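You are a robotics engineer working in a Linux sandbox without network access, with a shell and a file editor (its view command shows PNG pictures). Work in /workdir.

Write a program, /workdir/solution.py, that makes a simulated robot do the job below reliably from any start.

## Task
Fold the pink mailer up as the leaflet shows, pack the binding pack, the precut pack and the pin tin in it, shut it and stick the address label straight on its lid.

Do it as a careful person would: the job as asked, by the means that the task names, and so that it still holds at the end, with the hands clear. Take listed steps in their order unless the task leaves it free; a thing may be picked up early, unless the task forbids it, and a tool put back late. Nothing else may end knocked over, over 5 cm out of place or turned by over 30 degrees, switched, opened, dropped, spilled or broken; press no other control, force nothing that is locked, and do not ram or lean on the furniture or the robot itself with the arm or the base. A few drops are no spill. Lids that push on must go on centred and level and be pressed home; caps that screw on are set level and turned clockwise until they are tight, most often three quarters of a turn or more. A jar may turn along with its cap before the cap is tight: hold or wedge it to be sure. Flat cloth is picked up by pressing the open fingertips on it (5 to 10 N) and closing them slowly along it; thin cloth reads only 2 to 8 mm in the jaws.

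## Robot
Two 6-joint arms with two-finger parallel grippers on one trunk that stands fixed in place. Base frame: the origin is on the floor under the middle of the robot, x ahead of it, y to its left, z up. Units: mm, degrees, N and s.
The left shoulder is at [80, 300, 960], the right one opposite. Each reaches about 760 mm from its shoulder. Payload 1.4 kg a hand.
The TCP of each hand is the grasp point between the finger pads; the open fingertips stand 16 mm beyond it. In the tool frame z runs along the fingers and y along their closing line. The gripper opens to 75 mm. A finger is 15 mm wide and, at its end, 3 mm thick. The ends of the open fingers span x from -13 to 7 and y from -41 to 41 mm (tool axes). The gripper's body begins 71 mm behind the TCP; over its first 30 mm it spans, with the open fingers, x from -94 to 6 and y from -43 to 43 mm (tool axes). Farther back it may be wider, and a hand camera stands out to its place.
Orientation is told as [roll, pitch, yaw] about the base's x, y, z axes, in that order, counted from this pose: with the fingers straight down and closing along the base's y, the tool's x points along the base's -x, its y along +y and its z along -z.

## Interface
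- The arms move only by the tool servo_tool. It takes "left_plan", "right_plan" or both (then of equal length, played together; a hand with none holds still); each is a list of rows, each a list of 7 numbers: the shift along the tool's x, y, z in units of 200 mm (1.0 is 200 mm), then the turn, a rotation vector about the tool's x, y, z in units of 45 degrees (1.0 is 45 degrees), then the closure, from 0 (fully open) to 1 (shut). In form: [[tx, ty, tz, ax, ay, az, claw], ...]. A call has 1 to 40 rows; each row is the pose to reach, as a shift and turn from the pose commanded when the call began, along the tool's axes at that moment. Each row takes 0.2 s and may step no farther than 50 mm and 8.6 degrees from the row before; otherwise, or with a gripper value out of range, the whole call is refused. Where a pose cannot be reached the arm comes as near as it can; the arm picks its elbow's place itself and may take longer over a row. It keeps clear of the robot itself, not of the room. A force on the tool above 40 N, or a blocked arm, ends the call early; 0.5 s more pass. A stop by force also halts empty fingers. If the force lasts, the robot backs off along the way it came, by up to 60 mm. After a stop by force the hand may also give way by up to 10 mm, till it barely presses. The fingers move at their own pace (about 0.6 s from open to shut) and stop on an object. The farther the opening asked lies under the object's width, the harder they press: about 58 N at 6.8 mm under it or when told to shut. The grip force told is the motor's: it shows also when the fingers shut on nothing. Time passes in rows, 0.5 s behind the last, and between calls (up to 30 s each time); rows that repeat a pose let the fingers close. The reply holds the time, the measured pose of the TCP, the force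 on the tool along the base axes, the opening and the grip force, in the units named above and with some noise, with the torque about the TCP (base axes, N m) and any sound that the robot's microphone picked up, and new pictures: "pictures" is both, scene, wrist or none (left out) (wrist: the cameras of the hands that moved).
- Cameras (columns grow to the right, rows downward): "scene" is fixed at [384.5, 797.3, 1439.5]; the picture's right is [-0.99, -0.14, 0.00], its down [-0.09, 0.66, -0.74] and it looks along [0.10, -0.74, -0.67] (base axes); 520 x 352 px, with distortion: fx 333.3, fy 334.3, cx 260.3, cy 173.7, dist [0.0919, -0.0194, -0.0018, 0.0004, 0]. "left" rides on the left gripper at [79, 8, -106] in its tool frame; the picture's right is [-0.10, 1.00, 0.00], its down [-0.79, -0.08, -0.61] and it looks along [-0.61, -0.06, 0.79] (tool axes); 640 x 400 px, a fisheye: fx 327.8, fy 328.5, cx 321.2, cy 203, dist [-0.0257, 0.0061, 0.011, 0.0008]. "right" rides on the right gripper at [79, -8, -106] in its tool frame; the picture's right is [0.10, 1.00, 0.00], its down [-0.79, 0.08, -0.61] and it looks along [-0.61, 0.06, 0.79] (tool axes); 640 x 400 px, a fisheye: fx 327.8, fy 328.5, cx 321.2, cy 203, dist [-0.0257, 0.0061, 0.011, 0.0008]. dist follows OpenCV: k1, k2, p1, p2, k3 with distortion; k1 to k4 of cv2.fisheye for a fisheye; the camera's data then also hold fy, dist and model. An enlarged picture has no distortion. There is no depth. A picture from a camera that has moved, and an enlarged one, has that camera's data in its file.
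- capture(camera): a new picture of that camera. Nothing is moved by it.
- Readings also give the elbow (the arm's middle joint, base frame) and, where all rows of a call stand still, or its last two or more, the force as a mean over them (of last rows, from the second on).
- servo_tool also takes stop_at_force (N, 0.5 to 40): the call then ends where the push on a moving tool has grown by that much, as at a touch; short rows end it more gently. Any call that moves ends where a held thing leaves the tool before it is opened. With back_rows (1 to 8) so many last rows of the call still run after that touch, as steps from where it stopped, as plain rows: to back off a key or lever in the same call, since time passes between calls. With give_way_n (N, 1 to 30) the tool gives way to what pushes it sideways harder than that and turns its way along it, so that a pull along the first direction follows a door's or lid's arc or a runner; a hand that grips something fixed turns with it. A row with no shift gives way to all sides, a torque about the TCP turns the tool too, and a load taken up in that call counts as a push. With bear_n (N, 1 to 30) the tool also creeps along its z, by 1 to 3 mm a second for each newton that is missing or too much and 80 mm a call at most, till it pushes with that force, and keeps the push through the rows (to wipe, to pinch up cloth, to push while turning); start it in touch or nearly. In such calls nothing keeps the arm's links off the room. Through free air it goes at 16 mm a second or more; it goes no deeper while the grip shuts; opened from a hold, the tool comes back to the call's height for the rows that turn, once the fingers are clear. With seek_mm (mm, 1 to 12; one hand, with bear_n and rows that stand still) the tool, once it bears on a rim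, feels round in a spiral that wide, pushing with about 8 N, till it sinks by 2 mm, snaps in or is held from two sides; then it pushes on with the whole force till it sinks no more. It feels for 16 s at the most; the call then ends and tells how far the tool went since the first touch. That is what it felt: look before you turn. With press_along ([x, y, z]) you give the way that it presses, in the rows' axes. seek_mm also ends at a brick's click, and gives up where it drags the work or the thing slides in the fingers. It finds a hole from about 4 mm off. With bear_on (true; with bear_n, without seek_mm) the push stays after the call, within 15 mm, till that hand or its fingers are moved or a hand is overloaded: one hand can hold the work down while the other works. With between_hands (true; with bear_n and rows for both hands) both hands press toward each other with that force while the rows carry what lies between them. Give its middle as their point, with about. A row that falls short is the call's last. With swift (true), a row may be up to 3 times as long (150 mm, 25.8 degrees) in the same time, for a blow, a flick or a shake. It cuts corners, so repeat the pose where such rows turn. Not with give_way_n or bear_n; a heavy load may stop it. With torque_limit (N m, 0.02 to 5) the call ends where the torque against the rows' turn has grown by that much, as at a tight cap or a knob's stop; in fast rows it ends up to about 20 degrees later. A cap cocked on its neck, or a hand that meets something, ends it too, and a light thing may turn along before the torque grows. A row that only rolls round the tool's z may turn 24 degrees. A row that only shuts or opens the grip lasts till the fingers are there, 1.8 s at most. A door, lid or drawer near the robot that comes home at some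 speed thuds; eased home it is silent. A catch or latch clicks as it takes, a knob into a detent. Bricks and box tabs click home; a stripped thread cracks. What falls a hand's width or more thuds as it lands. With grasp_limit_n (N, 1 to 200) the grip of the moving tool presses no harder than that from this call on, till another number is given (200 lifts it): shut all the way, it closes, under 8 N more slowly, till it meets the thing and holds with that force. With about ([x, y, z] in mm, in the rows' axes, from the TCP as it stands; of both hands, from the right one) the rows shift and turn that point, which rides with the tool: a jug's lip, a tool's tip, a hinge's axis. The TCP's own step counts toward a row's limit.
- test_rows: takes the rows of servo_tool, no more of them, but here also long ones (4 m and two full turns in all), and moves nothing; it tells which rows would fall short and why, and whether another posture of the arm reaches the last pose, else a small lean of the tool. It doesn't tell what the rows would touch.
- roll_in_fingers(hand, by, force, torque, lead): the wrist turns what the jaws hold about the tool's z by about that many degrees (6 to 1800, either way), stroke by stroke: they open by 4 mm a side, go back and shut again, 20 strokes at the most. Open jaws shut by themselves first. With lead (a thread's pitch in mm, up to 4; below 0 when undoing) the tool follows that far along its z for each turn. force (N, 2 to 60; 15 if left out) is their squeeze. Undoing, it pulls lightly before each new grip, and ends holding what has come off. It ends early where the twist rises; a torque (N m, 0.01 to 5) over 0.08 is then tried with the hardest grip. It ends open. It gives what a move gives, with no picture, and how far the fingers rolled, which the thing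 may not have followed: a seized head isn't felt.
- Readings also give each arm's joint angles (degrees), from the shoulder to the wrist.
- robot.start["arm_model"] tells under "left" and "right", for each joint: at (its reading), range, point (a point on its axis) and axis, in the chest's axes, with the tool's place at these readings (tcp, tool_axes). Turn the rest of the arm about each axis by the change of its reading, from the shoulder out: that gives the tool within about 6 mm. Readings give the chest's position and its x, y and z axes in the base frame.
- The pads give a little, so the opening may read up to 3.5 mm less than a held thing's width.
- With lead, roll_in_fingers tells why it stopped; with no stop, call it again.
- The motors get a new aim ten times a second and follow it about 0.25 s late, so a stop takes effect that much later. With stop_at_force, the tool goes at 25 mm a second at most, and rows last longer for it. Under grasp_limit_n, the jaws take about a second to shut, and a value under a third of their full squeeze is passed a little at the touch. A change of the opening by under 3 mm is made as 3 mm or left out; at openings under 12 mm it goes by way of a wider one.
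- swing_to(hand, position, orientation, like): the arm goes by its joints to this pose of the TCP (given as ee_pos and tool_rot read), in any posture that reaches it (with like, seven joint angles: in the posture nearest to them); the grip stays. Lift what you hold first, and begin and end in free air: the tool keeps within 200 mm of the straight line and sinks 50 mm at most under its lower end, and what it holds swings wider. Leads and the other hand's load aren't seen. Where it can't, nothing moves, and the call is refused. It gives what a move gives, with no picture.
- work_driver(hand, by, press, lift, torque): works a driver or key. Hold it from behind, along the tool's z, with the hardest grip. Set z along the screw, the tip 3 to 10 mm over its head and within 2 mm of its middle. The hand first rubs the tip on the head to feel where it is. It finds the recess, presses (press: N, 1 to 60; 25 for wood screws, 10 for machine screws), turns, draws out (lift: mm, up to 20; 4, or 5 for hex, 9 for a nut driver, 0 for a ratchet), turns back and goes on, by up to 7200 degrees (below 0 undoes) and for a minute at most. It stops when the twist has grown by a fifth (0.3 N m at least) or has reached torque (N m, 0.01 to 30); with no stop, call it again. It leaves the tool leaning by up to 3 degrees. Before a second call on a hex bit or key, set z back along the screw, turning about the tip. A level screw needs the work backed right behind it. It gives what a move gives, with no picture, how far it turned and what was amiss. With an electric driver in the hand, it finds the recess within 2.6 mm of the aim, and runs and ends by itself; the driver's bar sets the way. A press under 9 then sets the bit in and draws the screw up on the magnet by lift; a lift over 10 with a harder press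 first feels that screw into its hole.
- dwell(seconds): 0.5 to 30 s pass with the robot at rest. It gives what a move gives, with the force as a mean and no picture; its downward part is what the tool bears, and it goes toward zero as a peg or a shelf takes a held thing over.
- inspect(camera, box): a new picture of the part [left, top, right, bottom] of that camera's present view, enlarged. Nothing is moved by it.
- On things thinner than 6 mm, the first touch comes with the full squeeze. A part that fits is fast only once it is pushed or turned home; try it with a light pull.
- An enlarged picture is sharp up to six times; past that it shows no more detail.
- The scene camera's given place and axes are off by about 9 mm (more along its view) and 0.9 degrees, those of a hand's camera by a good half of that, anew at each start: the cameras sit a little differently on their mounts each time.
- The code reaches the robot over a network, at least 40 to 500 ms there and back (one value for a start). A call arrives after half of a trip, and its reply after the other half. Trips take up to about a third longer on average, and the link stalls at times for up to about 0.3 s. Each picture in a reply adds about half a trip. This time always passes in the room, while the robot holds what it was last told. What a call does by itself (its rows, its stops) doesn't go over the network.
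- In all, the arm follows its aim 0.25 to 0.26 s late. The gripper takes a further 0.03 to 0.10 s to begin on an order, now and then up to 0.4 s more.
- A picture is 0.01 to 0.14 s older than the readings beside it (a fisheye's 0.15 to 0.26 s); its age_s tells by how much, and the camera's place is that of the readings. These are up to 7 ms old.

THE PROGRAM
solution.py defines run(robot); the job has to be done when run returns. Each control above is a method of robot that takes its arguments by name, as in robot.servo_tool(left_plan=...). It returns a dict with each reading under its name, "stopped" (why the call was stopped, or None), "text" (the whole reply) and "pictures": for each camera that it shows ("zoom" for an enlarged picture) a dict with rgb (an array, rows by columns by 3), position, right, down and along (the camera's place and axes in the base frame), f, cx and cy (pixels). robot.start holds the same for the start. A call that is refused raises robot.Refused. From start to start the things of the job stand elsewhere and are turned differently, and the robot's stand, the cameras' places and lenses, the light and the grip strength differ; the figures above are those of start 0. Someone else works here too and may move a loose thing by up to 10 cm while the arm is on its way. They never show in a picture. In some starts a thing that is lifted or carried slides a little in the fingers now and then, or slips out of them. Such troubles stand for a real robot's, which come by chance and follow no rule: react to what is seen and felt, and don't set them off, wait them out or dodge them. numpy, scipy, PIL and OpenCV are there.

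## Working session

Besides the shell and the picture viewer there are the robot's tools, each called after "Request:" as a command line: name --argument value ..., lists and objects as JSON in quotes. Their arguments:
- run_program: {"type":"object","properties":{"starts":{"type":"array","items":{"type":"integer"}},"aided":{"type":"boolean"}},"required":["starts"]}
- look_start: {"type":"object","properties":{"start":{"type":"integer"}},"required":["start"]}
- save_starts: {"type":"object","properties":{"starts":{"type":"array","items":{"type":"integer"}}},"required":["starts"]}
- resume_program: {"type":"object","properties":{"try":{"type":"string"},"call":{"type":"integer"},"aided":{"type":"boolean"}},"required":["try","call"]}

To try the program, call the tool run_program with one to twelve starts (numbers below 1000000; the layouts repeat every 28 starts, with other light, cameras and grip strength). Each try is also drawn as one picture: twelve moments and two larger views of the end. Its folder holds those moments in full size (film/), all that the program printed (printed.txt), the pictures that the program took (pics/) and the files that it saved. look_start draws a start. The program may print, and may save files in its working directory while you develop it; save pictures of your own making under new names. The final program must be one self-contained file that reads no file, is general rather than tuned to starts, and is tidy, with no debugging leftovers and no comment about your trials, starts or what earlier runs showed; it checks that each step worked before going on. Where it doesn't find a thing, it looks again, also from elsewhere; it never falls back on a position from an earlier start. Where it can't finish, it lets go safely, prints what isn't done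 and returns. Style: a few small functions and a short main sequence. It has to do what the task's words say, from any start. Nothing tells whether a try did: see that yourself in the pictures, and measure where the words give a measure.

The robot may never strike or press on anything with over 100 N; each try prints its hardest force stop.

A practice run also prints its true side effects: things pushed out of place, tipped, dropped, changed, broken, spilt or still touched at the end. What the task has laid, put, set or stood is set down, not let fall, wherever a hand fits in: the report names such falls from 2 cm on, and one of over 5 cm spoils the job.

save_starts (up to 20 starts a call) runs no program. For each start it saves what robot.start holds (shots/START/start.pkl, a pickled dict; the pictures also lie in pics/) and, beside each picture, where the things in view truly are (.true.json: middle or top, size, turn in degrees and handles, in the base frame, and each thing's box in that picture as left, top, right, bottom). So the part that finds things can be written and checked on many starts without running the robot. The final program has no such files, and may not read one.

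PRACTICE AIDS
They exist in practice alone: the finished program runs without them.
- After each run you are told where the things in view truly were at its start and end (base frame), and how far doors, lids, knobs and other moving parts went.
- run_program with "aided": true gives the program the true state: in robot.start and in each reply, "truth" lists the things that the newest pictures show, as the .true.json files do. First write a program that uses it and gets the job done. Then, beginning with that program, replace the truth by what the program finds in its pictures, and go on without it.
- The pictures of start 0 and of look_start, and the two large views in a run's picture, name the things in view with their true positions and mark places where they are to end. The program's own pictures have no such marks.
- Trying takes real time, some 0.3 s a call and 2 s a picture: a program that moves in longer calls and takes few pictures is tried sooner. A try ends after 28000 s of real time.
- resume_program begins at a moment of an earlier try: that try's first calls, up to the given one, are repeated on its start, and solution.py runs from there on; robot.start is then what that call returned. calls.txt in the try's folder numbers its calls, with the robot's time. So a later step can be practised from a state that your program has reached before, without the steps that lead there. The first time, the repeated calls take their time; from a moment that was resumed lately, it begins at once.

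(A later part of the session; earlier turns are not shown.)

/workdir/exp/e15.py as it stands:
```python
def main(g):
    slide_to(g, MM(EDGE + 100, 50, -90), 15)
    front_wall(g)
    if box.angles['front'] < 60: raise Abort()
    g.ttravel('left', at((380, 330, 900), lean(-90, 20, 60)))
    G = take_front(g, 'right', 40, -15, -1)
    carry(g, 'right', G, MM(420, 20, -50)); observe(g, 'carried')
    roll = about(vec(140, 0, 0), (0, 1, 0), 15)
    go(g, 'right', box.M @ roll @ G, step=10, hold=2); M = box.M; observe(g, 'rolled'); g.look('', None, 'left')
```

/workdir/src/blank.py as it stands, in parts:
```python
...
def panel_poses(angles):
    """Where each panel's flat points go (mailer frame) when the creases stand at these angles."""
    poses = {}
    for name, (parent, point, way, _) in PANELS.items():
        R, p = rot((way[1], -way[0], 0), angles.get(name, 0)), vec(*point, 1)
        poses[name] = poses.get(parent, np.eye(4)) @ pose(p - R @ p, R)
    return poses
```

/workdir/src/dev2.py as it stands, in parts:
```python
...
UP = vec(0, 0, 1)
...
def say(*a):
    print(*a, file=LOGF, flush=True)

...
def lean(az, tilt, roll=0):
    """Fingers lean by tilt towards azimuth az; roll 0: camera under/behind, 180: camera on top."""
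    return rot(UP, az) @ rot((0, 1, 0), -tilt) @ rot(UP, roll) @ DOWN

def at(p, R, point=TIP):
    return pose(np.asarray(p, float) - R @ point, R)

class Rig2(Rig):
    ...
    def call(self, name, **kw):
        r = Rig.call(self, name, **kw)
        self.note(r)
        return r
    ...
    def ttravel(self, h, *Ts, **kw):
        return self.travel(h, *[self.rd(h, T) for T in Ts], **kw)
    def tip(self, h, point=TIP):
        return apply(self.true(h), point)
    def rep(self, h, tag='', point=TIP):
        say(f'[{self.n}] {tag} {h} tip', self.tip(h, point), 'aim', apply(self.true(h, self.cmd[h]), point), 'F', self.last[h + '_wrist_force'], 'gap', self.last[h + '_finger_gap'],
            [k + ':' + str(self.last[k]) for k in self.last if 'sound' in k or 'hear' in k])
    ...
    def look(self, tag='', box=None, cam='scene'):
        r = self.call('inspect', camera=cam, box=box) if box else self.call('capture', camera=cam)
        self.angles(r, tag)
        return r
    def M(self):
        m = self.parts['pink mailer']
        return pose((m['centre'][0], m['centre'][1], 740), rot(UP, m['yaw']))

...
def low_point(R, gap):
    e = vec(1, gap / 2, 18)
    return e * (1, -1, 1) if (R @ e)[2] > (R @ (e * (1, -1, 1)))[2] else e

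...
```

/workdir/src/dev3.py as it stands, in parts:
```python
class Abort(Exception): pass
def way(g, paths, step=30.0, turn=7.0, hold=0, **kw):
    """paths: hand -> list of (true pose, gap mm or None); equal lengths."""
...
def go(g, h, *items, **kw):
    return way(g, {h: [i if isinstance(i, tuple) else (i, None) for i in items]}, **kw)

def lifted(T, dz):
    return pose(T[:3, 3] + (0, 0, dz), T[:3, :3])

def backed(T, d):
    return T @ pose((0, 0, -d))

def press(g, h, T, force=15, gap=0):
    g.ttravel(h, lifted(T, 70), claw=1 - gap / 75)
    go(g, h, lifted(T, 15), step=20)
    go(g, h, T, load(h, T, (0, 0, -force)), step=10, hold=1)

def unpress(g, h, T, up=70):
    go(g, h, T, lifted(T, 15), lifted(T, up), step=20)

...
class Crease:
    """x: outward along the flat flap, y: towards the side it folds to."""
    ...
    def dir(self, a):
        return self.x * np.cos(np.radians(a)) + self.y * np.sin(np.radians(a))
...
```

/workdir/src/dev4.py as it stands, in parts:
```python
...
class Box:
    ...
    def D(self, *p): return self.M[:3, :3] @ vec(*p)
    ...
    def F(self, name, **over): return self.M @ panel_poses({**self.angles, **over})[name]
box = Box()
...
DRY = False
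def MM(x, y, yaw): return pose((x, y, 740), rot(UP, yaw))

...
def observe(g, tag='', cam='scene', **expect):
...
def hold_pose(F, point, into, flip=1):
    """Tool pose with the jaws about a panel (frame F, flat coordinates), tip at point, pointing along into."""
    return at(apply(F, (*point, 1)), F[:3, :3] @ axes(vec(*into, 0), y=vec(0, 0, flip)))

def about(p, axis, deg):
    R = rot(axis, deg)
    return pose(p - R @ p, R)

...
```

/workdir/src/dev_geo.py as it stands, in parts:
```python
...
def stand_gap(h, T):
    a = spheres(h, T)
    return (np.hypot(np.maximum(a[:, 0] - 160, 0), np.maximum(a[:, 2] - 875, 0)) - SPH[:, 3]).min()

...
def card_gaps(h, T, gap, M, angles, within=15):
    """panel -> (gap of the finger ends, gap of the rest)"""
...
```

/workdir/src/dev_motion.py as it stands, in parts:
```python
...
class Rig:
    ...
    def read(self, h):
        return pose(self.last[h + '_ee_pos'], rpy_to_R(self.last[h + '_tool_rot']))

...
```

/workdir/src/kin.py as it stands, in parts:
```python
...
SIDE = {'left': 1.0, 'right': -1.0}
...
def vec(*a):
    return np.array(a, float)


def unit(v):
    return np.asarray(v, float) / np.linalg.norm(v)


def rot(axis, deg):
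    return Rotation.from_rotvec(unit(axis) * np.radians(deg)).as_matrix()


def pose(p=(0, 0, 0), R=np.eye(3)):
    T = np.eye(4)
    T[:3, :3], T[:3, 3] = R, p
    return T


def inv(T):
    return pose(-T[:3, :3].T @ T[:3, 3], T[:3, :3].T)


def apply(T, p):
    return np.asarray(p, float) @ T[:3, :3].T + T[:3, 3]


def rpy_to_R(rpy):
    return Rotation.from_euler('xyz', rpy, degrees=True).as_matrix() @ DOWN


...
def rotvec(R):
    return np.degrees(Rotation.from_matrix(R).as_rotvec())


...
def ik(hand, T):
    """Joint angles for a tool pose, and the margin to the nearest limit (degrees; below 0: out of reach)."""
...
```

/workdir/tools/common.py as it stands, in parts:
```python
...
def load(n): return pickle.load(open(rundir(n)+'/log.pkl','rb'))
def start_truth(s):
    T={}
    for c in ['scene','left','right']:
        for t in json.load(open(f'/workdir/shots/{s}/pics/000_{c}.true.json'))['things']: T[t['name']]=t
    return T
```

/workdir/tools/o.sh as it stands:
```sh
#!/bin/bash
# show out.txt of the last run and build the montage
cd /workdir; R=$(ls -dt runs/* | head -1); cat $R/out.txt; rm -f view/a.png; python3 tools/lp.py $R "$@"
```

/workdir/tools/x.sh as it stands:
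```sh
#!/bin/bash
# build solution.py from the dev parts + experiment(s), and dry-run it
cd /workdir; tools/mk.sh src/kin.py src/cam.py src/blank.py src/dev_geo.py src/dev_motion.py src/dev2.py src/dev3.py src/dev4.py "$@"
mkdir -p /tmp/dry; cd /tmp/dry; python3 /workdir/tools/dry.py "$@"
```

View /workdir/start0/pics/000_scene.png

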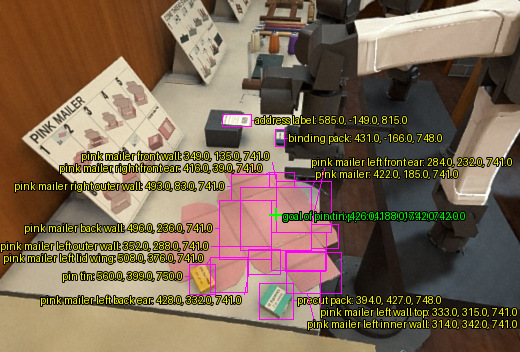

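```bash
cd /workdir && tools/x.sh exp/steps.py exp/e15.py | tail -30
```

```text
  spots [-124.    0.    2.] [124.   0.   2.]
   local [-45.  -50.9   4.9] [ -45.  -124.8   -8.1]
   gaps  left {'front': (1, 21)}
   gaps  left {'front': (0, 20)}
   gaps  left {'front': (0, 22)}
   gaps  left {'front': (0, 27)}
   gaps  right {'front': (0, 0)}
```

Request:
run_program --starts '[19]' --aided true

```text
start 19: the program ran to its end; ended at 223 s after 106 calls; force stops 0; side effects: swap box front is still touched; picture: runs/028_start19/film.png
truly, at the start (base frame, mm): pink mailer middle [411.0, 90.0, 741.0], turned -89.0 degrees; binding pack middle [485.0, -311.0, 748.0], turned 176.0 degrees; pink mailer inside top [415.0, 90.0, 742.0], turned -89.0 degrees; precut pack middle [427.0, 412.0, 748.0], turned -58.0 degrees; pin tin middle [625.0, 305.0, 748.0], turned 48.0 degrees; address label middle [595.0, -123.0, 815.0], turned -109.0 degrees; pink mailer left front ear middle [321.0, 205.0, 741.0], turned to -0.0 degrees (shut 90.0, open 0.0); pink mailer right front ear middle [324.0, -28.0, 741.0], turned to -0.0 degrees (shut 90.0, open 0.0); pink mailer left outer wall middle [409.0, 214.0, 741.0], turned to -0.0 degrees (shut 90.0, open 0.0); pink mailer left wall top middle [409.0, 247.0, 741.0], turned to 0.0 degrees (shut 90.0, open 0.0); pink mailer right wall top middle [413.0, -68.0, 741.0], turned to 0.0 degrees (shut 90.0, open 0.0); pink mailer right inner wall middle [413.0, -101.0, 741.0], turned to 0.0 degrees (shut 90.0, open 0.0); pink mailer front wall middle [321.0, 88.0, 741.0], turned to 0.0 degrees (shut 90.0, open 0.0); pink mailer right outer wall middle [412.0, -35.0, 741.0], turned to -0.0 degrees (shut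 90.0, open 0.0); pink mailer left inner wall middle [408.0, 280.0, 741.0], turned to 0.0 degrees (shut 90.0, open 0.0); pink mailer left back ear middle [497.0, 208.0, 741.0], turned to 0.0 degrees (shut 90.0, open 0.0)
truly, at the end (base frame, mm): pink mailer middle [408.0, 16.0, 778.0], turned -53.0 degrees; binding pack middle [485.0, -311.0, 748.0], turned 176.0 degrees; pink mailer inside top [412.0, 19.0, 779.0], turned -53.0 degrees; precut pack middle [427.0, 412.0, 748.0], turned -58.0 degrees; pin tin middle [625.0, 305.0, 748.0], turned 48.0 degrees; address label middle [595.0, -123.0, 815.0], turned -109.0 degrees; pink mailer front wall middle [361.0, -29.0, 807.0], turned to 77.1 degrees (shut 90.0, open 0.0); pink mailer right front ear middle [429.0, -119.0, 777.0], turned to 0.1 degrees (shut 90.0, open 0.0); pink mailer right outer wall middle [481.0, -80.0, 748.0], turned to 1.8 degrees (shut 90.0, open 0.0); pink mailer right wall top middle [501.0, -106.0, 741.0], turned to 7.2 degrees (shut 90.0, open 0.0); pink mailer left front ear middle [293.0, 62.0, 834.0], turned to 0.0 degrees (shut 90.0, open 0.0); pink mailer right inner wall middle [520.0, -133.0, 741.0], turned to 5.3 degrees (shut 90.0, open 0.0); pink mailer back wall middle [480.0, 70.0, 777.0], turned to -0.7 degrees (shut 90.0, open 0.0); pink mailer right back ear middle [547.0, -22.0, 749.0], turned to 1.4 degrees (shut 90.0, open 0.0); pink mailer left outer wall middle [336.0, 113.0, 808.0], turned to 0.0 degrees (shut 90.0, open 0.0); pink mailer left lid wing middle [489.0, 208.0, 803.0], turned to 0.0 degrees (shut 90.0, open 0.0)
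truly, parts that move: pink mailer left front ear turns from 90 (shut) to 0 (open) degrees: -0 at the start, -0 to -0 on the way, 0 at the end; pink mailer right front ear turns from 90 (shut) to 0 (open) degrees: -0 at the start, -0 to 0.1 on the way, 0.1 at the end; pink mailer left outer wall turns from 90 (shut) to 0 (open) degrees: -0 at the start, -0 to -0 on the way, 0 at the end; pink mailer left wall top turns from 90 (shut) to 0 (open) degrees: 0 at the start, 0 to 0.2 on the way, 0.2 at the end; pink mailer right wall top turns from 90 (shut) to 0 (open) degrees: 0 at the start, 0 to 7.2 on the way, 7.2 at the end; pink mailer right inner wall turns from 90 (shut) to 0 (open) degrees: 0 at the start, -0.1 to 5.3 on the way, 5.3 at the end; pink mailer front wall turns from 90 (shut) to 0 (open) degrees: 0 at the start, 0 to 130.9 on the way, 77.1 at the end; pink mailer right outer wall turns from 90 (shut) to 0 (open) degrees: -0 at the start, -0 to 1.8 on the way, 1.8 at the end
```

```bash
cd /workdir && tools/o.sh 4 0.5
```

```text
  spots [-124.    0.    2.] [124.   0.   2.]
[7] slid 42 [407, 69, 741] -88 tilt 0 
  spots [-124.    0.    2.] [124.   0.   2.]
[14] slid 23 [407, 69, 741] -88 tilt 0 
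  spots [-124.    0.    2.] [124.   0.   2.]
[21] slid 23 [407, 68, 741] -87 tilt 0 
  spots [-124.    0.    2.] [124.   0.   2.]
[28] slid 24 [407, 68, 741] -87 tilt 0 
  spots [-124.    0.    2.] [124.   0.   2.]
[35] slid 24 [407, 68, 741] -87 tilt 0 
  spots [-124.    0.    2.] [124.   0.   2.]
[42] slid 24 [407, 68, 741] -87 tilt 0 
  spots [-124.    0.    2.] [124.   0.   2.]
[49] slid 24 [407, 68, 741] -87 tilt 0 
  spots [-124.    0.    2.] [124.   0.   2.]
[56] slid 24 [408, 68, 741] -87 tilt 0 
  spots [-124.    0.    2.] [124.   0.   2.]
[63] slid 25 [408, 68, 741] -87 tilt 0 
  spots [-124.    0.    2.] [124.   0.   2.]
[70] slid 25 [408, 67, 741] -87 tilt 0 
[74] held [408, 67, 741] -87 tilt 0 
   local [-44.7 -51.    7.8] [ -44.4 -124.8   -5.2]
[77]  [([408.0, 67.0, 741.0], -87.0, 0)] {'right wall top': 0.1, 'left wall top': 0.2}
[79]  [([408.0, 68.0, 741.0], -87.0, 0)] {'front wall': 0.5, 'right wall top': 0.1, 'left wall top': 0.2}
[81] a=40 [410, 69, 741] -88 tilt 0 front=32
[82]  [([410.0, 69.0, 741.0], -88.0, 0)] {'front wall': 32.0, 'right wall top': 0.1, 'right lid wing': 0.3}
[84] a=80 [411, 70, 741] -88 tilt 0 front=63
[85]  [([411.0, 70.0, 741.0], -88.0, 0)] {'front wall': 63.4, 'right wall top': 0.1, 'right lid wing': 0.2}
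[87] a=110 [411, 70, 741] -88 tilt 0 front=89
[88]  [([411.0, 70.0, 741.0], -88.0, 0)] {'front wall': 89.4, 'right wall top': 0.1, 'left wall top': 0.2}
[90] a=140 [411, 70, 741] -88 tilt 0 front=129
[91]  [([411.0, 70.0, 741.0], -88.0, 0)] {'front wall': 129.3, 'right wall top': 0.1, 'left wall top': 0.2}
[94] dwelt [411, 70, 741] -88 tilt 0 front=131
[97] free [411, 71, 741] -88 tilt 0 front=78
[101] grip right tip [346.1  28.  775.2] aim [346.8  28.8 773.7] F [-0.3, -1.1, 1.5] gap 1.6 []
[103] carried [405, 19, 744] -53 tilt 2 front=80 ro=2 rbe=2
[105] rolled [408, 16, 778] -53 tilt 14 rt=7 ri=5 front=77 ro=2
[106]  [([408.0, 16.0, 778.0], -53.0, 14)] {'front wall': 77.1, 'right front ear': 0.1, 'right outer wall': 1.8, 'right wall top': 7.2, 'right inner wall': 5.3, 'back wall': -0.7, 'right back ear': 1.4}
26 (1280, 1400)
```

View /workdir/view/a.png

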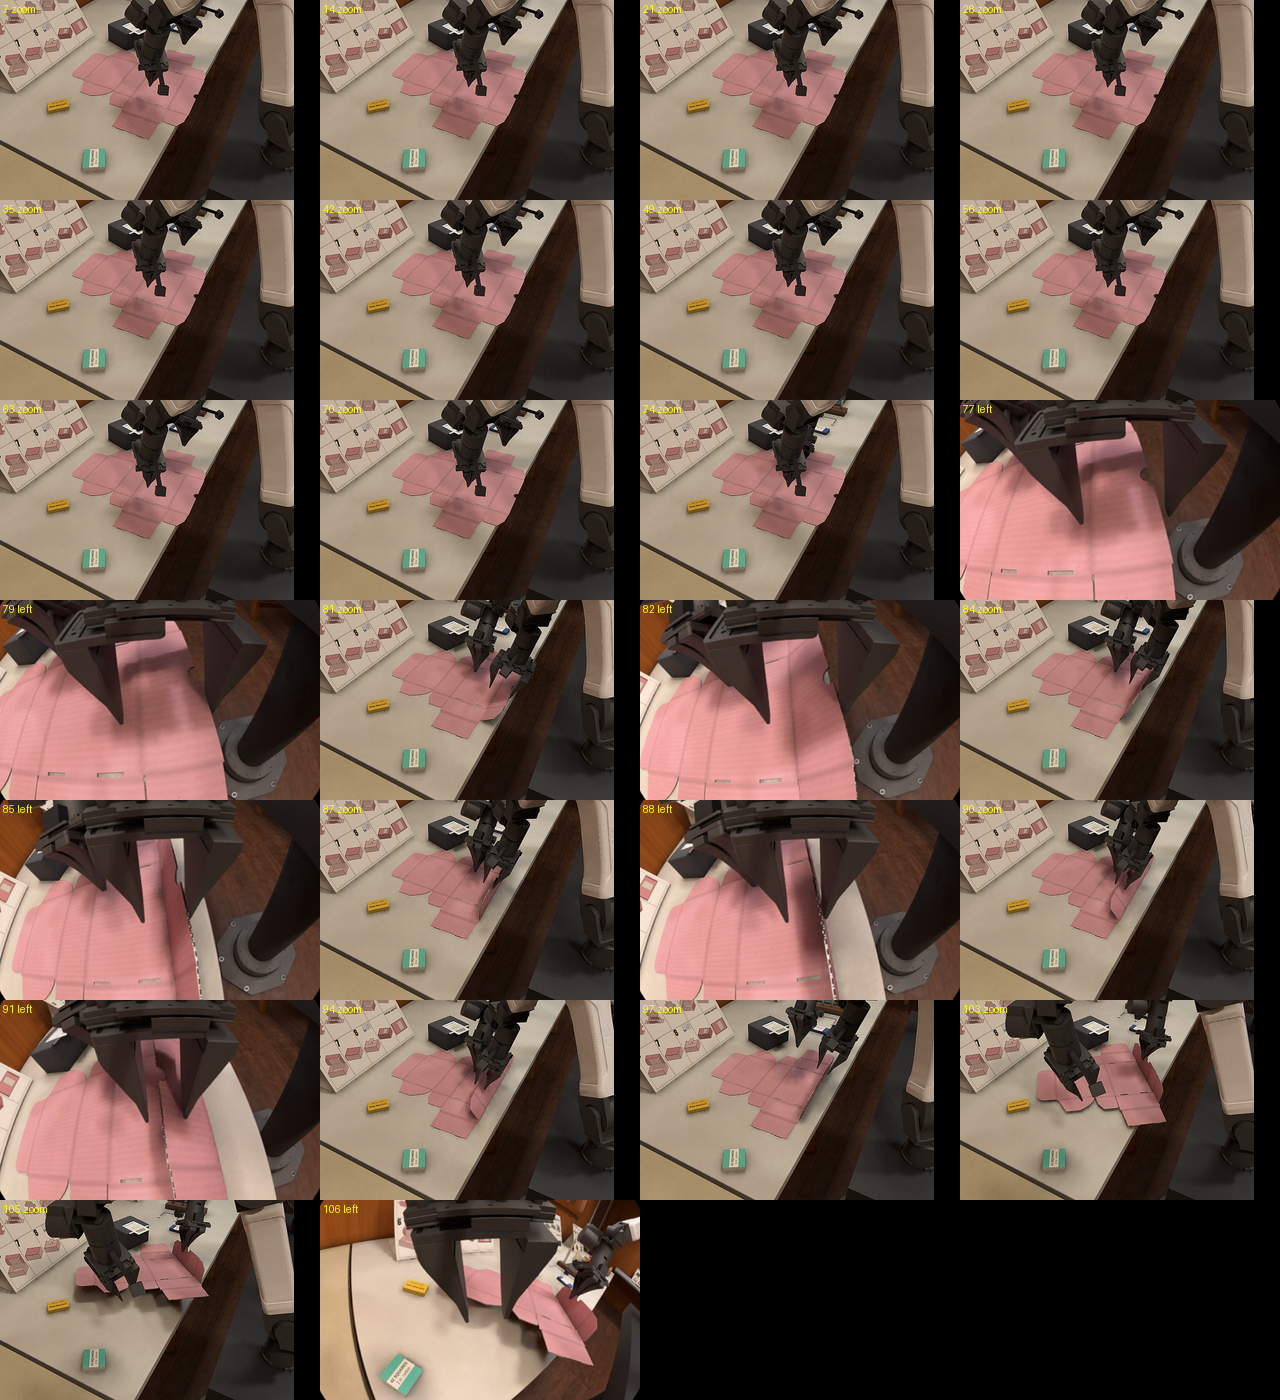

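```bash
cd /workdir
cat tools/common.py tools/design.py tools/dry.py | head -90
cat > /tmp/a.py <<'E'
exec(open('/workdir/tools/common.py').read())
import pickle
L=pickle.load(open('/workdir/runs/028_start19/log.pkl','rb'))
np.set_printoptions(precision=1,suppress=True,linewidth=200)
for e in L[:21]:
    n,name,kw,r,cmd=e
    if name!='servo_tool': continue
    s=f'{n} '
    for h in SIDE:
        T=pose(r[h+'_ee_pos'],rpy_to_R(r[h+'_tool_rot']))
        s+=f"{h} tip {apply(T,(1,0,18))} cmd {apply(cmd[h],(1,0,18))} F {r[h+'_wrist_force']} | "
    print(s)
E
python3 /tmp/a.py
```

```text
import sys,glob,pickle,json
exec(open('/workdir/src/kin.py').read()); exec(open('/workdir/src/cam.py').read())
np.set_printoptions(precision=2,suppress=True,linewidth=200)
from PIL import Image
def rundir(n): return glob.glob(f'/workdir/runs/{n:03d}_*')[0]
def load(n): return pickle.load(open(rundir(n)+'/log.pkl','rb'))
def start_truth(s):
    T={}
    for c in ['scene','left','right']:
        for t in json.load(open(f'/workdir/shots/{s}/pics/000_{c}.true.json'))['things']: T[t['name']]=t
    return T
import sys
for f in ['kin','cam','blank','dev_geo']: exec(open(f'/workdir/src/{f}.py').read())
np.set_printoptions(precision=0,suppress=True,linewidth=200)
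TIP=vec(1,0,18);UP=vec(0,0,1)
def lean(az,tilt,roll=0): return rot(UP,az)@rot((0,1,0),-tilt)@rot(UP,roll)@DOWN
def at(p,R,point=TIP): return pose(np.asarray(p,float)-R@point,R)
def MM(x,y,yaw): return pose((x,y,740),rot(UP,yaw))
def check(tag,M,angles,**hands):
    s=tag+': '
    for h,(T,gap) in hands.items():
        q,m=ik(h,T); s+=f'\n   {h} m={m:.0f} q={q} stand={stand_gap(h,T):.0f} {card_gaps(h,T,gap,M,angles)}'
    if len(hands)==2: s+=f'\n   arms={arm_gap(hands["left"][0],hands["right"][0]):.0f}'
    print(s)
import sys, pickle, json
for f in ['kin','cam','blank','dev_geo','dev_motion','dev2','dev3','dev4']: exec(open(f'/workdir/src/{f}.py').read())
for f in sys.argv[1:]: exec(compile(open('/workdir/' + f).read(), 'EXP', 'exec'))
DRY = True
Rig2.rep = lambda *a, **k: None
Rig2.look = lambda *a, **k: None
st = pickle.load(open(f'/workdir/shots/{START}/start.pkl', 'rb'))
T = {}
for c in ['scene', 'left', 'right']:
    for t in json.load(open(f'/workdir/shots/{START}/pics/000_{c}.true.json'))['things']: T[t['name']] = t
st['truth'] = list(T.values())
run(Fake(st)); print(open('out.txt').read())
1 left tip [411.  214.8 799.7] cmd [411.  215.4 798.1] F [-1.6, 0.3, 0.2] | right tip [317.2 -84.1 937.3] cmd [317.2 -84.1 937.3] F [-0.4, 0.1, -0.2] | 
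2 left tip [411.  215.1 799.8] cmd [411.  215.4 798.1] F [0.1, 0.0, 0.9] | right tip [413.  -43.  800.3] cmd [412.9 -43.8 799.1] F [-3.6, -0.9, 0.5] | 
3 left tip [413.1 214.9 753.2] cmd [411.3 215.3 750.9] F [-0.7, -0.5, 2.1] | right tip [412.9 -43.1 754.4] cmd [412.2 -44.3 751.3] F [0.7, 1.0, 0.4] | 
4 left tip [412.  215.4 737.2] cmd [393.  221.2 722.5] F [-0.3, 0.0, 7.8] | right tip [411.  -45.7 736.4] cmd [393.4 -58.1 716.6] F [-4.7, -2.4, 9.4] | 
5 left tip [405.2 187.7 738. ] cmd [387.9 150.8 724.2] F [-2.9, 9.3, 12.5] | right tip [406.1 -88.2 735.9] cmd [ 370.7 -129.1  715.1] F [2.0, 4.7, 3.7] | 
6 left tip [406.  162.5 804.5] cmd [406.3 158.  808.4] F [0.5, 0.4, -1.9] | right tip [395.4 -98.5 807.4] cmd [ 398.2 -100.   810.3] F [0.2, 0.7, -3.1] | 
8 left tip [403.7 193.8 796.4] cmd [405.1 194.4 798.1] F [0.8, -1.2, 0.4] | right tip [395.7 -99.  807. ] cmd [ 398.2 -100.   810.3] F [-0.5, -0.2, -0.3] | 
9 left tip [403.6 193.8 796.4] cmd [405.1 194.4 798.1] F [0.8, -0.5, -0.5] | right tip [407.6 -65.6 799.4] cmd [410.  -64.4 799.3] F [-3.0, -2.3, -0.4] | 
10 left tip [406.  193.8 753.5] cmd [405.3 194.3 750.9] F [0.8, 0.6, 2.3] | right tip [410.2 -63.6 753.7] cmd [409.3 -64.8 751.4] F [0.0, 0.0, 2.5] | 
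11 left tip [405.9 194.6 737.5] cmd [387.1 201.3 722.3] F [-0.8, 1.1, 7.1] | right tip [408.1 -66.5 736.6] cmd [390.3 -77.7 717.9] F [1.9, -0.1, 9.8] | 
12 left tip [405.5 190.6 737.8] cmd [395.9 155.6 725.6] F [-3.8, 9.7, 13.1] | right tip [404.5 -83.1 736. ] cmd [ 368.1 -123.9  714.3] F [2.3, 4.3, 3.5] | 
13 left tip [408.2 166.3 804.6] cmd [409.5 163.4 808.4] F [-4.3, 1.4, 0.1] | right tip [396.4 -93.7 807.1] cmd [398.1 -94.6 810.2] F [-1.7, -0.4, -1.9] | 
15 left tip [404.1 195.2 795.7] cmd [405.1 194.4 798.1] F [1.1, -0.8, -0.6] | right tip [396.3 -93.5 806.9] cmd [398.1 -94.6 810.2] F [-0.5, 0.1, -1.0] | 
16 left tip [404.1 195.1 795.9] cmd [405.1 194.4 798.1] F [1.3, -0.1, -0.5] | right tip [408.7 -64.2 799.4] cmd [410.  -64.4 799.3] F [-4.5, -3.4, 0.4] | 
17 left tip [406.5 194.9 752.5] cmd [405.3 194.3 750.9] F [-0.5, -0.6, 1.5] | right tip [410.6 -63.1 754.2] cmd [409.3 -64.8 751.4] F [0.4, -0.2, 2.0] | 
18 left tip [405.4 194.7 737.7] cmd [387.1 201.3 722.3] F [2.7, -0.6, 7.4] | right tip [407.9 -65.8 736.5] cmd [390.3 -77.7 717.9] F [-0.1, 0.1, 6.9] | 
19 left tip [405.1 191.3 737.9] cmd [395.9 155.6 725.6] F [-3.8, 8.3, 12.6] | right tip [404.2 -84.3 735.9] cmd [ 368.1 -123.9  714.3] F [2.1, 3.8, 4.2] | 
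20 left tip [408.6 167.7 805.5] cmd [409.5 163.4 808.4] F [-2.3, 1.0, -0.8] | right tip [395.3 -93.8 805.8] cmd [398.1 -94.6 810.2] F [-2.5, -0.4, -1.7] | 
```

```bash
cd /workdir && cp exp/steps.py exp/steps_old.py && cat >> src/dev4.py <<'E'

def audit(tag, h, items, skip=()):
    """items: (pose, gap, angles) -> least gaps per panel over a path (dry run only)."""
    if not DRY: return
    least = {}
    for T, gap, over in items:
        for k, v in card_gaps(h, T, gap, over.get('M', box.M), {**box.angles, **{k: v for k, v in over.items() if k != 'M'}}, 10).items():
            least[k] = tuple(min(a, b) for a, b in zip(v, least.get(k, v)))
    say('   audit', tag, h, least)
E
cat > exp/steps.py <<'E'
EDGE = 305
OTHER = {'left': 'right', 'right': 'left'}
SPOTS = [(s * u, v) for s in (1, -1) for u, v in ((124, 0), (115, 86), (115, -86), (110, 185), (50, -90), (50, 180), (60, 0))]

def aim(h, az, tilt, roll, rake=0):
    return lean(box.yaw + 90 - SIDE[h] * (90 - az), tilt, SIDE[h] * roll) @ rot((0, 1, 0), -rake)

def spot(h, u, v, w):
    return box.W(-SIDE[h] * u, v, w)

def between(M0, M1, t, centre=(0, 0, 0)):
    turn = rotvec(M1[:3, :3] @ M0[:3, :3].T)[2]
    c0, c1 = apply(M0, centre), apply(M1, centre)
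    return pose(c0 + (c1 - c0) * t, rot(UP, turn * t) @ M0[:3, :3]) @ pose(-np.array(centre, float))

def slide_step(g, M1, force=5, mu=0.7, tilt=14, n=11):
    Ms = [between(box.M, M1, t, (0, 55, 0)) for t in np.linspace(0, 1, n)]
    R = {h: lean(-50 * SIDE[h], tilt, 0) for h in SIDE}
    tracks = [[apply(M, (*s, 2)) for M in Ms] for s in SPOTS]
    good = {h: [t for t in tracks if min(p[0] for p in t) > EDGE + 35 and min(ik(h, at(p, R[h]))[1] for p in (t[0], t[-1])) > 6] for h in SIDE}
    a, b = max(((a, b) for a in good['left'] for b in good['right']), key=lambda ab: min(p[1] - q[1] for p, q in zip(*ab)))
    Ts = {h: [at(p, R[h]) for p in t] for h, t in (('left', a), ('right', b))}
    for h in SIDE: g.ttravel(h, lifted(Ts[h][0], 60), claw=1)
    way(g, {h: [(lifted(Ts[h][0], 15), 0)] for h in SIDE}, step=20)
    way(g, {h: [(Ts[h][0], 0), (load(h, Ts[h][0], (0, 0, -force)), 0)] for h in SIDE}, step=10, hold=1)
    start = {h: g.tip(h) for h in SIDE}
    way(g, {h: [(load(h, b, unit(b[:3, 3] - a[:3, 3]) * mu * force + (0, 0, -force)), 0) for a, b in zip(Ts[h], Ts[h][1:])] for h in SIDE}, step=20, hold=1)
    drag = {h: unit(Ts[h][-1][:3, 3] - Ts[h][-2][:3, 3]) * mu * force for h in SIDE}
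    for _ in range(4):
        lag = {h: (Ts[h][-1][:3, 3] - Ts[h][0][:3, 3] - g.tip(h) + start[h]) * (1, 1, 0) for h in SIDE}
        say('    lag', lag, {h: g.last[h + '_wrist_force'] for h in SIDE})
        if DRY or max(np.linalg.norm(e) for e in lag.values()) < 4: break
        drag = {h: drag[h] + 0.2 * lag[h] for h in SIDE}
        way(g, {h: [(load(h, Ts[h][-1], drag[h] + (0, 0, -force)), 0)] for h in SIDE}, step=10, hold=1)
    way(g, {h: [(load(h, Ts[h][-1], (0, 0, -force)), 0), (Ts[h][-1], 0), (lifted(Ts[h][-1], 15), 0), (lifted(Ts[h][-1], 70), 0)] for h in SIDE}, step=20)
    box.M = M1

def slide_to(g, goal, tol=15):
    for _ in range(6):
        c = vec(0, 55, 0)
        miss = max(np.linalg.norm(apply(goal, p) - box.W(*p)) for p in ((-100, -100, 0), (100, 100, 0)))
        if miss < tol: return
        slide_step(g, between(box.M, goal, min(1 + 5 / miss, 160 / miss), c)); observe(g, f'slid {miss:.0f}')

def front_wall(g):
    H = at(spot('left', 50, 38, 3), aim('left', 5, 40, 0))
    press(g, 'left', H); observe(g, 'held')
    h = 'right'; C = Crease(box.M, 'front', 55); L = 61.3
    def W(p, tilt, gap, F=(0, 0, 0)):
        R = lean(C.az, tilt, 90); e = low_point(R, gap)
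        return load(h, at(p, R, e), vec(*F), e), gap
    g.ttravel(h, W(C.p(L + 5, 70), 10, 75)[0], claw=0)
    go(g, h, W(C.p(L + 5, -9), 10, 75), step=12, hold=1)
    def arc(a):
        tilt, gap = np.interp(a, (0, 60), (10, 18)), np.interp(a, (20, 90), (75, 30))
        e = C.arc(a, L) + 8 * lean(C.az, tilt)[:, 2] if a < 72 else C.arc(a, L - 8)
        return W(e, tilt, gap, -np.interp(a, (0, 60, 100), (3.5, 3, 1.5)) * C.dir(a) + (0.3 + a / 120) * C.dir(a + 90))
    go(g, h, W(C.p(L, -9), 10, 75, -3 * C.x), step=8, hold=1)
    go(g, h, *[arc(a) for a in range(0, 149, 4)], hold=1); observe(g, 'peak', front=138)
    g.call('dwell', seconds=30)
    go(g, h, *[W(C.arc(a, L - 12), 18, 30) for a in range(140, 69, -10)]); observe(g, 'free', front=85)
    T = hold_pose(box.F('front', front=88), (62, -90), (-np.sin(np.radians(25)), np.cos(np.radians(25))), -1)
    go(g, h, (T, 30), step=15, hold=1); go(g, h, (T, 0), hold=4); g.rep(h, 'grip'); audit('grip', h, [(T, 0, {})])
    unpress(g, 'left', H, 100); observe(g, 'gripped', front=88)
    box.G = inv(box.M) @ T

def carry(g, h, M1, **kw):
    go(g, h, *[lifted(between(box.M, M1, t) @ box.G, 3 * (t < 1)) for t in np.linspace(0.1, 1, 10)], hold=2, **kw)
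    box.M = M1

def bearing(h, force=8):
    return load(h, box.M @ box.G, (0, 0, -force))

def tipped(h, roll, pitch, pivot=150):
    """The mailer's pose with the side of this hand and the back raised."""
    s = SIDE[h]
    return box.M @ about(vec(s * pivot, 0, 0), (0, s, 0), roll) @ about(vec(0, -58.5, 0), (1, 0, 0), pitch)

def back_wall(g, peak=145, lid=-70):
    h, o = 'left', 'right'
    M0 = box.M
    grip = hold_pose(np.eye(4), (-55, 212), (np.cos(np.radians(30)), -np.sin(np.radians(30))), 1)
    def hand(M, back, lid): return M @ panel_poses({'back': back, 'lid': lid})['lid'] @ grip
    up = tipped(h, 16, 5)
    g.ttravel(h, lifted(backed(hand(up, 0, 0), 90), 60), claw=0.3)
    go(g, o, up @ box.G, step=10, hold=2); observe(g, 'tipped'); box.M = M0
    go(g, h, backed(hand(up, 0, 0), 90), hand(up, 0, 0), step=20, hold=1); g.look('', None, h)
    audit('lid grip', h, [(backed(hand(up, 0, 0), d), 52, {'M': up}) for d in (90, 60, 30, 0)])
    go(g, h, (hand(up, 0, 0), 0), hold=4); g.rep(h, 'lid grip')
    ts = np.linspace(0.1, 1, 10)
    Ms = [tipped(h, 16 * (1 - t * t), 5 * (1 - t)) for t in ts]
    way(g, {h: [(hand(M, 50 * t, 0), 0) for M, t in zip(Ms, ts)], o: [(M @ box.G, 0) for M in Ms]})
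    go(g, o, bearing(o), step=10); observe(g, 'raised', back=50); box.M = M0
    C = Crease(M0, 'back')
    def fold(b, l, push):
        T = hand(M0, b, l)
        return load(h, T, push * C.dir(b + 90) - 1.5 * C.dir(b), apply(inv(T), C.arc(b, 62) + box.D(-55, 0, 0)))
    path = [(50 + (peak - 50) * t, lid * t, 0.6 + 1.7 * t) for t in np.linspace(0, 1, 16)]
    audit('back wall', h, [(hand(M0, b, l), 0, {'back': b, 'lid': l}) for b, l, _ in path])
    go(g, h, *[fold(*p) for p in path], hold=1); observe(g, 'peak')
    g.call('dwell', seconds=30)
    go(g, h, *[hand(M0, peak + (85 - peak) * t, lid + (-32 - lid) * t) for t in ts])
    go(g, h, (hand(M0, 85, -32), 40), hold=2); go(g, h, backed(hand(M0, 85, -32), 100)); observe(g, 'free', back=85, lid=-32)

def ear(g, h, wall, peak=145, r=38):
    name = f'{h} {wall} ear'
    C = Crease(box.M, name, {'front': -58.5 - 40, 'back': 58.5 + 30}[wall], box.angles)
    def R(a):
        if wall == 'back': return aim(h, np.interp(a, (30, 140), (-5, 40)), 45, 90)
        return aim(h, 0, 25, np.interp(a, (0, 140), (-90, -50)))
    def T(a, behind=5): return at(C.arc(a, r, behind), R(a))
    entry = [backed(T(0, 20), 90), T(0, 20)]
    angles = np.linspace(0, peak, 19)
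    leave = [T(peak - 30), T(70), backed(T(70), 70)]
    audit(name, h, [(backed(entry[1], d), 0, {}) for d in (0, 30, 60, 90)] + [(T(a), 0, {name: a}) for a in angles])
    g.ttravel(h, lifted(entry[0], 40), claw=1)
    go(g, h, *entry, step=20)
    go(g, h, *[load(h, T(a), (0.3 + a / 200) * C.dir(a + 90)) for a in angles], hold=1); observe(g, name)
    go(g, h, *leave, lifted(leave[-1], 40)); observe(g, 'free', **{name: 85})

def side_wall(g, h):
    o = OTHER[h]; M0 = box.M
    C = Crease(M0, h + ' outer', -12)
    def place(outer, top, r, tilt, rake, gap, lead, push=0):
        p = C.arc(outer, 62) + 4.7 * C.dir(outer + top / 2) + r * C.dir(outer + top) - 3 * C.dir(outer + top + 90)
        R = aim(h, 0, tilt, 90, rake); e = vec(1, SIDE[h] * (gap / 2 + lead), 18)
        return load(h, at(p, R, e), push * C.dir(outer + top + 90), e), gap, {h + ' outer': outer, h + ' top': top / 2, h + ' inner': top / 2}
    keys = np.array([(8, 0, 42, 50, 0, 0, 3, 0), (45, 20, 40, 50, 10, 0, 3, 0.3), (90, 45, 38, 40, 25, 10, 3, 0.6), (90, 90, 36, 15, 25, 50, 1.5, 1), (90, 135, 38, 0, 25, 42, 0, 1.2), (90, 160, 42, 0, 25, 28, 0, 0.5)], float)
    path = [place(*(a + (b - a) * t)) for a, b in zip(keys, keys[1:]) for t in np.linspace(0, 1, 6, endpoint=False)] + [place(*keys[-1])]
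    under = at(C.p(107, 6), aim(h, 0, 50, 90))
    outside = at(C.p(150, 12), aim(h, 0, 50, 90))
    audit('side wall', h, path)
    g.ttravel(h, lifted(outside, 80), claw=1)
    go(g, h, outside, step=20)
    go(g, o, tipped(h, 8, 2, 150 if h == 'left' else 93) @ box.G, step=10, hold=2); observe(g, 'tipped'); box.M = M0
    go(g, h, under, step=15)
    way(g, {h: [(path[1][0], 0), (path[3][0], 0)], o: [(M0 @ box.G, 0), (bearing(o), 0)]}, step=10); observe(g, 'lifted'); box.M = M0
    for a, b in ((4, 13), (13, 19), (19, 25), (25, 31)):
        go(g, h, *[p[:2] for p in path[a:b]], hold=1); observe(g, str(path[b - 1][2].values())); box.M = M0
    T = at(C.p(-2.4, 18), aim(h, 0, 0, 90, 25))
    go(g, h, (T, 20), (T, 0), hold=5); g.rep(h, 'pinch'); observe(g, 'pinched', **{h + ' outer': 90, h + ' top': 90, h + ' inner': 90})
    return T
E
cat > exp/e18.py <<'E'
def main(g):
    slide_to(g, MM(EDGE + 100, 50, -90), 15)
    front_wall(g)
    if box.angles['front'] < 60: raise Abort()
    carry(g, 'right', MM(440, 20, -50)); observe(g, 'carried'); box.M = MM(*box.M[:2, 3], box.yaw)
    back_wall(g)
    ear(g, 'left', 'front')
    ear(g, 'left', 'back')
    side_wall(g, 'left')
E
tools/x.sh exp/steps.py exp/e18.py
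```

```text
    lag {'left': array([ 0.1, 17.4, -0. ]), 'right': array([ 8. , 20.3,  0. ])} {'left': [0.4, 0.3, 0.1], 'right': [-0.3, -0.9, -0.1]}
   !! [12] line [3, 58] arms 17
   !! [13] line [3, 59] arms 16
   audit grip right {'front': (0, 2), 'right front ear': (11, 8)}
  UNREACH left [-17.9  59.   61.   88.4  18.6 154.1] -36.133645421063704
ABORT
```

```bash
cd /workdir && cat > /tmp/d1.py <<'E'
exec(open('/workdir/tools/design.py').read())
import itertools
def axes(z, x=None, y=None):
    z = unit(z)
    if x is None: x = np.cross(y, z)
    x = unit(x - (np.asarray(x, float) @ z) * z)
    return np.column_stack([x, np.cross(z, x), z])
def hold_pose(F, point, into, flip=1): return at(apply(F, (*point, 1)), F[:3, :3] @ axes(vec(*into, 0), y=vec(0, 0, flip)))
def about(p, axis, deg):
    R = rot(axis, deg); return pose(p - R @ p, R)
G=hold_pose(panel_poses({'front':88})['front'], (62, -90), (-np.sin(np.radians(25)), np.cos(np.radians(25))), -1)
res=[]
for x,y,yaw,sl,flip in itertools.product((380,440,480),(-60,0,60),(-30,-45,-60),(-15,0,15,30),(1,-1)):
    M0=MM(x,y,yaw)
    grip=hold_pose(np.eye(4),(-55,212),(np.cos(np.radians(sl)),-np.sin(np.radians(sl))),flip)
    tip=lambda r,p: M0@about(vec(150,0,0),(0,1,0),r)@about(vec(0,-58.5,0),(1,0,0),p)
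    st=[(tip(16,5),0,0,90),(tip(16,5),0,0,0),(tip(12,2),25,0,0),(M0,50,0,0),(M0,100,-35,0),(M0,145,-70,0),(M0,85,-32,0),(M0,85,-32,100)]
    L=[M@panel_poses({'back':b,'lid':l})['lid']@grip@pose((0,0,-d)) for M,b,l,d in st]
    Rr=[M@G for M,_,_,_ in st]
    ml=[ik('left',T)[1] for T in L]; mr=min(ik('right',T)[1] for T in Rr)
    res.append((min(min(ml),mr),x,y,yaw,sl,flip,np.array(ml),mr,min(stand_gap('left',T) for T in L)))
res.sort(key=lambda e:-e[0])
for r in res[:25]: print(r[1:6],r[6],int(r[7]),int(r[8]))
E
python3 /tmp/d1.py
python3 - <<'E'
exec(open('/workdir/tools/common.py').read())
for s in range(28):
    T=start_truth(s); m=T['pink mailer']; l=T.get('address label')
    f=lambda n: [int(c) for c in T[n].get('centre',[0,0])[:2]] if n in T else None
    print(s, f('pink mailer'), int(m['yaw']), 'label', f('address label'), int(l['yaw']) if l else None, f('binding pack'), f('precut pack'), f('pin tin'))
E
```

```text
(380, 0, -60, 15, -1) [15. 18. 22. 21. 32. 22. 25. 13.] 17 100
(380, 60, -60, 15, -1) [ 9. 15. 18. 14. 23. 21. 17. 10.] 28 108
(380, 60, -45, 15, -1) [15. 19. 23. 23. 19.  7. 27. 13.] 5 58
(440, 0, -60, 15, -1) [ 5. 14. 22. 21. 31. 36. 24. 14.] 13 146
(380, -60, -60, 15, -1) [17. 23. 27. 29. 38. 26. 33. 20.] 4 98
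(440, -60, -60, 15, -1) [17. 19. 27. 28. 39. 34. 32. 21.] 2 145
(440, 60, -45, 15, -1) [15. 21. 25. 25. 33. 21. 29. 16.] 1 101
(480, -60, -60, 0, -1) [29. 29. 36. 20. 13.  3. 16.  6.] 1 134
(480, 0, -60, 0, -1) [23. 29. 30. 19. 12.  0. 15.  7.] 11 133
(480, -60, -60, 15, -1) [ 2. -1.  9. 27. 38. 40. 31. 21.] 1 179
(480, 60, -60, 0, -1) [18. 24. 24. 20. 11. -1. 15.  9.] 20 134
(480, 60, -45, 15, -1) [16. 21. 25. 26. 38. 29. 30. 18.] -2 132
(440, -60, -60, 0, -1) [28. 36. 37. 12.  7. -4. 10. -1.] 2 96
(380, 0, -45, 15, -1) [17. 25. 30. 26. 20. 12. 25. 17.] -4 58
(380, 0, -45, 30, -1) [15. 15. 24. 30. 34. 24. 36. 25.] -4 67
(380, 60, -45, 30, -1) [-5. 14. 22. 24. 34. 21. 28. 22.] 5 67
(440, 0, -45, 15, -1) [19. 26. 30. 34. 33. 23. 33. 25.] -7 99
(440, 0, -45, 30, -1) [ 7. 16. 25. 30. 46. 37. 35. 26.] -7 127
(440, 0, -60, 0, -1) [22. 30. 30. 11.  5. -7.  8.  0.] 13 94
(480, 0, -45, 15, -1) [19. 26. 31. 34. 38. 28. 38. 26.] -8 130
(440, 60, -60, 0, -1) [18. 24. 24. 12.  5. -9.  8.  3.] 23 95
(480, 0, -45, 30, -1) [-9.  7. 15. 30. 45. 47. 35. 27.] -8 167
(480, 0, -45, 0, -1) [ 33.  41.  38.   4.   1.  -9.   3. -10.] -8 79
(480, 60, -45, 0, -1) [ 26.  34.  35.   5.   0. -12.   3.  -7.] -2 78
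(480, 0, -60, 15, -1) [-13.  -5.   6.  21.  30.  39.  24.  14.] 11 181
0 [422, 185] -55 label [585, -149] -86 [431, -166] [394, 427] [560, 399]
1 [480, 1] 49 label [484, -406] -124 [279, -338] [478, 221] [502, 303]
2 [444, 93] -124 label [644, -234] -81 [422, -274] [611, 369] [495, 356]
3 [418, 45] -67 label [609, -232] -79 [386, -327] [388, 339] [493, 286]
4 [437, 52] -52 label [694, -376] -89 [590, -334] [613, 144] [562, 261]
5 [442, -127] -95 label [668, -369] -89 [499, -459] [550, 180] [643, 91]
6 [416, -35] -96 label [584, -418] -53 [692, -236] [578, 164] [446, 248]
7 [409, 27] -96 label [594, -274] -126 [378, -269] [617, 316] [555, 191]
8 [487, 9] 42 label [612, -223] -60 [484, -243] [506, 271] [510, 362]
9 [302, 57] -106 label [502, -260] -116 [380, -232] [236, 280] [336, 408]
10 [383, -60] -122 label [492, -374] -116 [276, -255] [306, 237] [412, 251]
11 [426, 197] -119 label [600, -227] -83 [483, -181] [360, 398] [560, 390]
12 [424, 82] -65 label [552, -227] -129 [395, -293] [433, 389] [606, 345]
13 [466, 172] -97 label [631, -138] -84 [446, -148] [662, 370] [565, 466]
14 [495, 171] -156 label [523, -287] -94 [400, -237] [354, 319] [478, 367]
15 [451, -2] -79 label [687, -320] -77 [588, -312] [455, 288] [690, 262]
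16 [490, 19] 142 label [592, -363] -122 [330, -349] [334, 248] [481, 239]
17 [456, 154] -102 label [702, -219] -57 [488, -304] [680, 253] [621, 365]
18 [417, -24] -108 label [615, -317] -85 [514, -300] [312, 255] [404, 249]
19 [411, 90] -89 label [595, -123] -109 [485, -311] [427, 412] [625, 305]
20 [447, -48] -58 label [465, -429] -64 [345, -317] [384, 217] [476, 208]
21 [380, 23] -72 label [601, -290] -66 [491, -290] [364, 417] [412, 329]
22 [410, 107] -94 label [641, -188] -118 [388, -349] [647, 327] [411, 309]
23 [380, -40] -61 label [494, -436] -64 [382, -390] [306, 197] [533, 89]
24 [418, -95] -96 label [575, -387] -123 [470, -377] [350, 247] [545, 120]
25 [512, 158] 133 label [703, -185] -96 [526, -164] [539, 403] [719, 289]
26 [325, 30] -82 label [511, -244] -81 [300, -320] [403, 320] [500, 272]
27 [421, -76] -65 label [595, -379] -84 [416, -397] [631, 191] [471, 300]
```

```bash
cd /workdir && sed -i 's/(np.cos(np.radians(30)), -np.sin(np.radians(30))), 1)/(np.cos(np.radians(13)), -np.sin(np.radians(13))), -1)/' exp/steps.py && sed -i 's/MM(440, 20, -50)/MM(420, 20, -62)/' exp/e18.py && tools/x.sh exp/steps.py exp/e18.py
```

```text
    lag {'left': array([ 0.1, 17.4, -0. ]), 'right': array([ 8. , 20.3,  0. ])} {'left': [0.4, 0.3, 0.1], 'right': [-0.3, -0.9, -0.1]}
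   !! [12] line [3, 58] arms 17
   !! [13] line [3, 59] arms 16
   audit grip right {'front': (0, 2), 'right front ear': (11, 8)}
   !! [20] line [6, 85] left ik 2 q=[-13.  70.  37.  71.  17.   2.]
   !! [22] line [6, 87] left ik 3 q=[-13.  71.  39.  68.  17.   2.]
   audit lid grip left {'left wing': (25, 8)}
   audit back wall left {'lid': (-1, -1), 'tuck': (-1, -1), 'left wing': (0, -1)}
   audit left front ear left {'left front ear': (0, 9), 'front': (2, 10)}
   !! [32] line [7, 117] left stand 3
   audit left back ear left {'left back ear': (0, 10), 'left wing': (14, 5), 'left front ear': (15, 9)}
   audit side wall left {'left inner': (0, 0), 'left top': (4, 0), 'left outer': (8, 2), 'left front ear': (8, 3)}
   !! [40] line [9, 134] left stand -5
   !! [42] line [9, 136] left stand 2
   !! [43] line [9, 137] left stand 15
   !! [44] line [9, 139] left stand 19
   !! [46] line [9, 139] arms 10
   !! [47] line [9, 139] arms 13
```

```bash
cd /workdir && python3 - <<'E'
import re
s=open('exp/steps.py').read()
s=s.replace("(90, 45, 38, 40, 25, 10, 3, 0.6), (90, 90, 36, 15, 25, 50, 1.5, 1), (90, 135, 38, 0, 25, 42, 0, 1.2), (90, 160, 42, 0, 25, 28, 0, 0.5)","(90, 45, 38, 40, 15, 10, 3, 0.6), (90, 90, 36, 18, 15, 50, 1.5, 1), (90, 135, 38, 5, 15, 44, 0, 1.2), (90, 160, 42, 3, 15, 28, 0, 0.5)")
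s=s.replace("aim(h, 0, 0, 90, 25))","aim(h, 0, 0, 90, 15))").replace("(45, 20, 40, 50, 10, 0, 3, 0.3)","(45, 20, 40, 50, 5, 0, 3, 0.3)")
open('exp/steps.py','w').write(s)
E
cat > exp/e18.py <<'E'
def flat(): box.M = MM(*box.M[:2, 3], box.yaw)
def main(g):
    slide_to(g, MM(EDGE + 100, 50, -90), 15)
    front_wall(g)
    if box.angles['front'] < 60: raise Abort()
    carry(g, 'right', MM(400, 10, -62)); observe(g, 'carried'); flat()
    back_wall(g)
    if box.angles['back'] < 60: raise Abort()
    carry(g, 'right', MM(450, 50, -72)); go(g, 'right', bearing('right'), step=10); observe(g, 'carried'); flat()
    ear(g, 'left', 'front')
    ear(g, 'left', 'back')
    side_wall(g, 'left')
E
tools/x.sh exp/steps.py exp/e18.py
```

```text
    lag {'left': array([ 0.1, 17.4, -0. ]), 'right': array([ 8. , 20.3,  0. ])} {'left': [0.4, 0.3, 0.1], 'right': [-0.3, -0.9, -0.1]}
   !! [12] line [4, 58] arms 17
   !! [13] line [4, 59] arms 16
   audit grip right {'front': (0, 2), 'right front ear': (11, 8)}
   audit lid grip left {'left wing': (25, 8)}
   audit back wall left {'lid': (-1, -1), 'tuck': (-1, -1), 'left wing': (0, -1)}
   audit left front ear left {'left front ear': (0, 9), 'front': (2, 10)}
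  UNREACH left [  15.9  -17.   137.3   45.1   69.5 -143.5] -25.458573361450362
ABORT
```

```bash
cd /workdir && sed -i 's/return aim(h, 0, 25, np.interp(a, (0, 140), (-90, -50)))/return aim(h, 0, 15, np.interp(a, (0, 140), (145, 70)))/' exp/steps.py && tools/x.sh exp/steps.py exp/e18.py
```

```text
    lag {'left': array([ 0.1, 17.4, -0. ]), 'right': array([ 8. , 20.3,  0. ])} {'left': [0.4, 0.3, 0.1], 'right': [-0.3, -0.9, -0.1]}
   !! [12] line [4, 58] arms 17
   !! [13] line [4, 59] arms 16
   audit grip right {'front': (0, 2), 'right front ear': (11, 8)}
   audit lid grip left {'left wing': (25, 8)}
   audit back wall left {'lid': (-1, -1), 'tuck': (-1, -1), 'left wing': (0, -1)}
   audit left front ear left {'left front ear': (0, 13)}
   audit left back ear left {'left back ear': (0, 10), 'left wing': (14, 5), 'left front ear': (15, 9)}
   audit side wall left {'left inner': (0, 0), 'left top': (4, 0), 'left outer': (7, 2), 'left front ear': (8, 4)}
```

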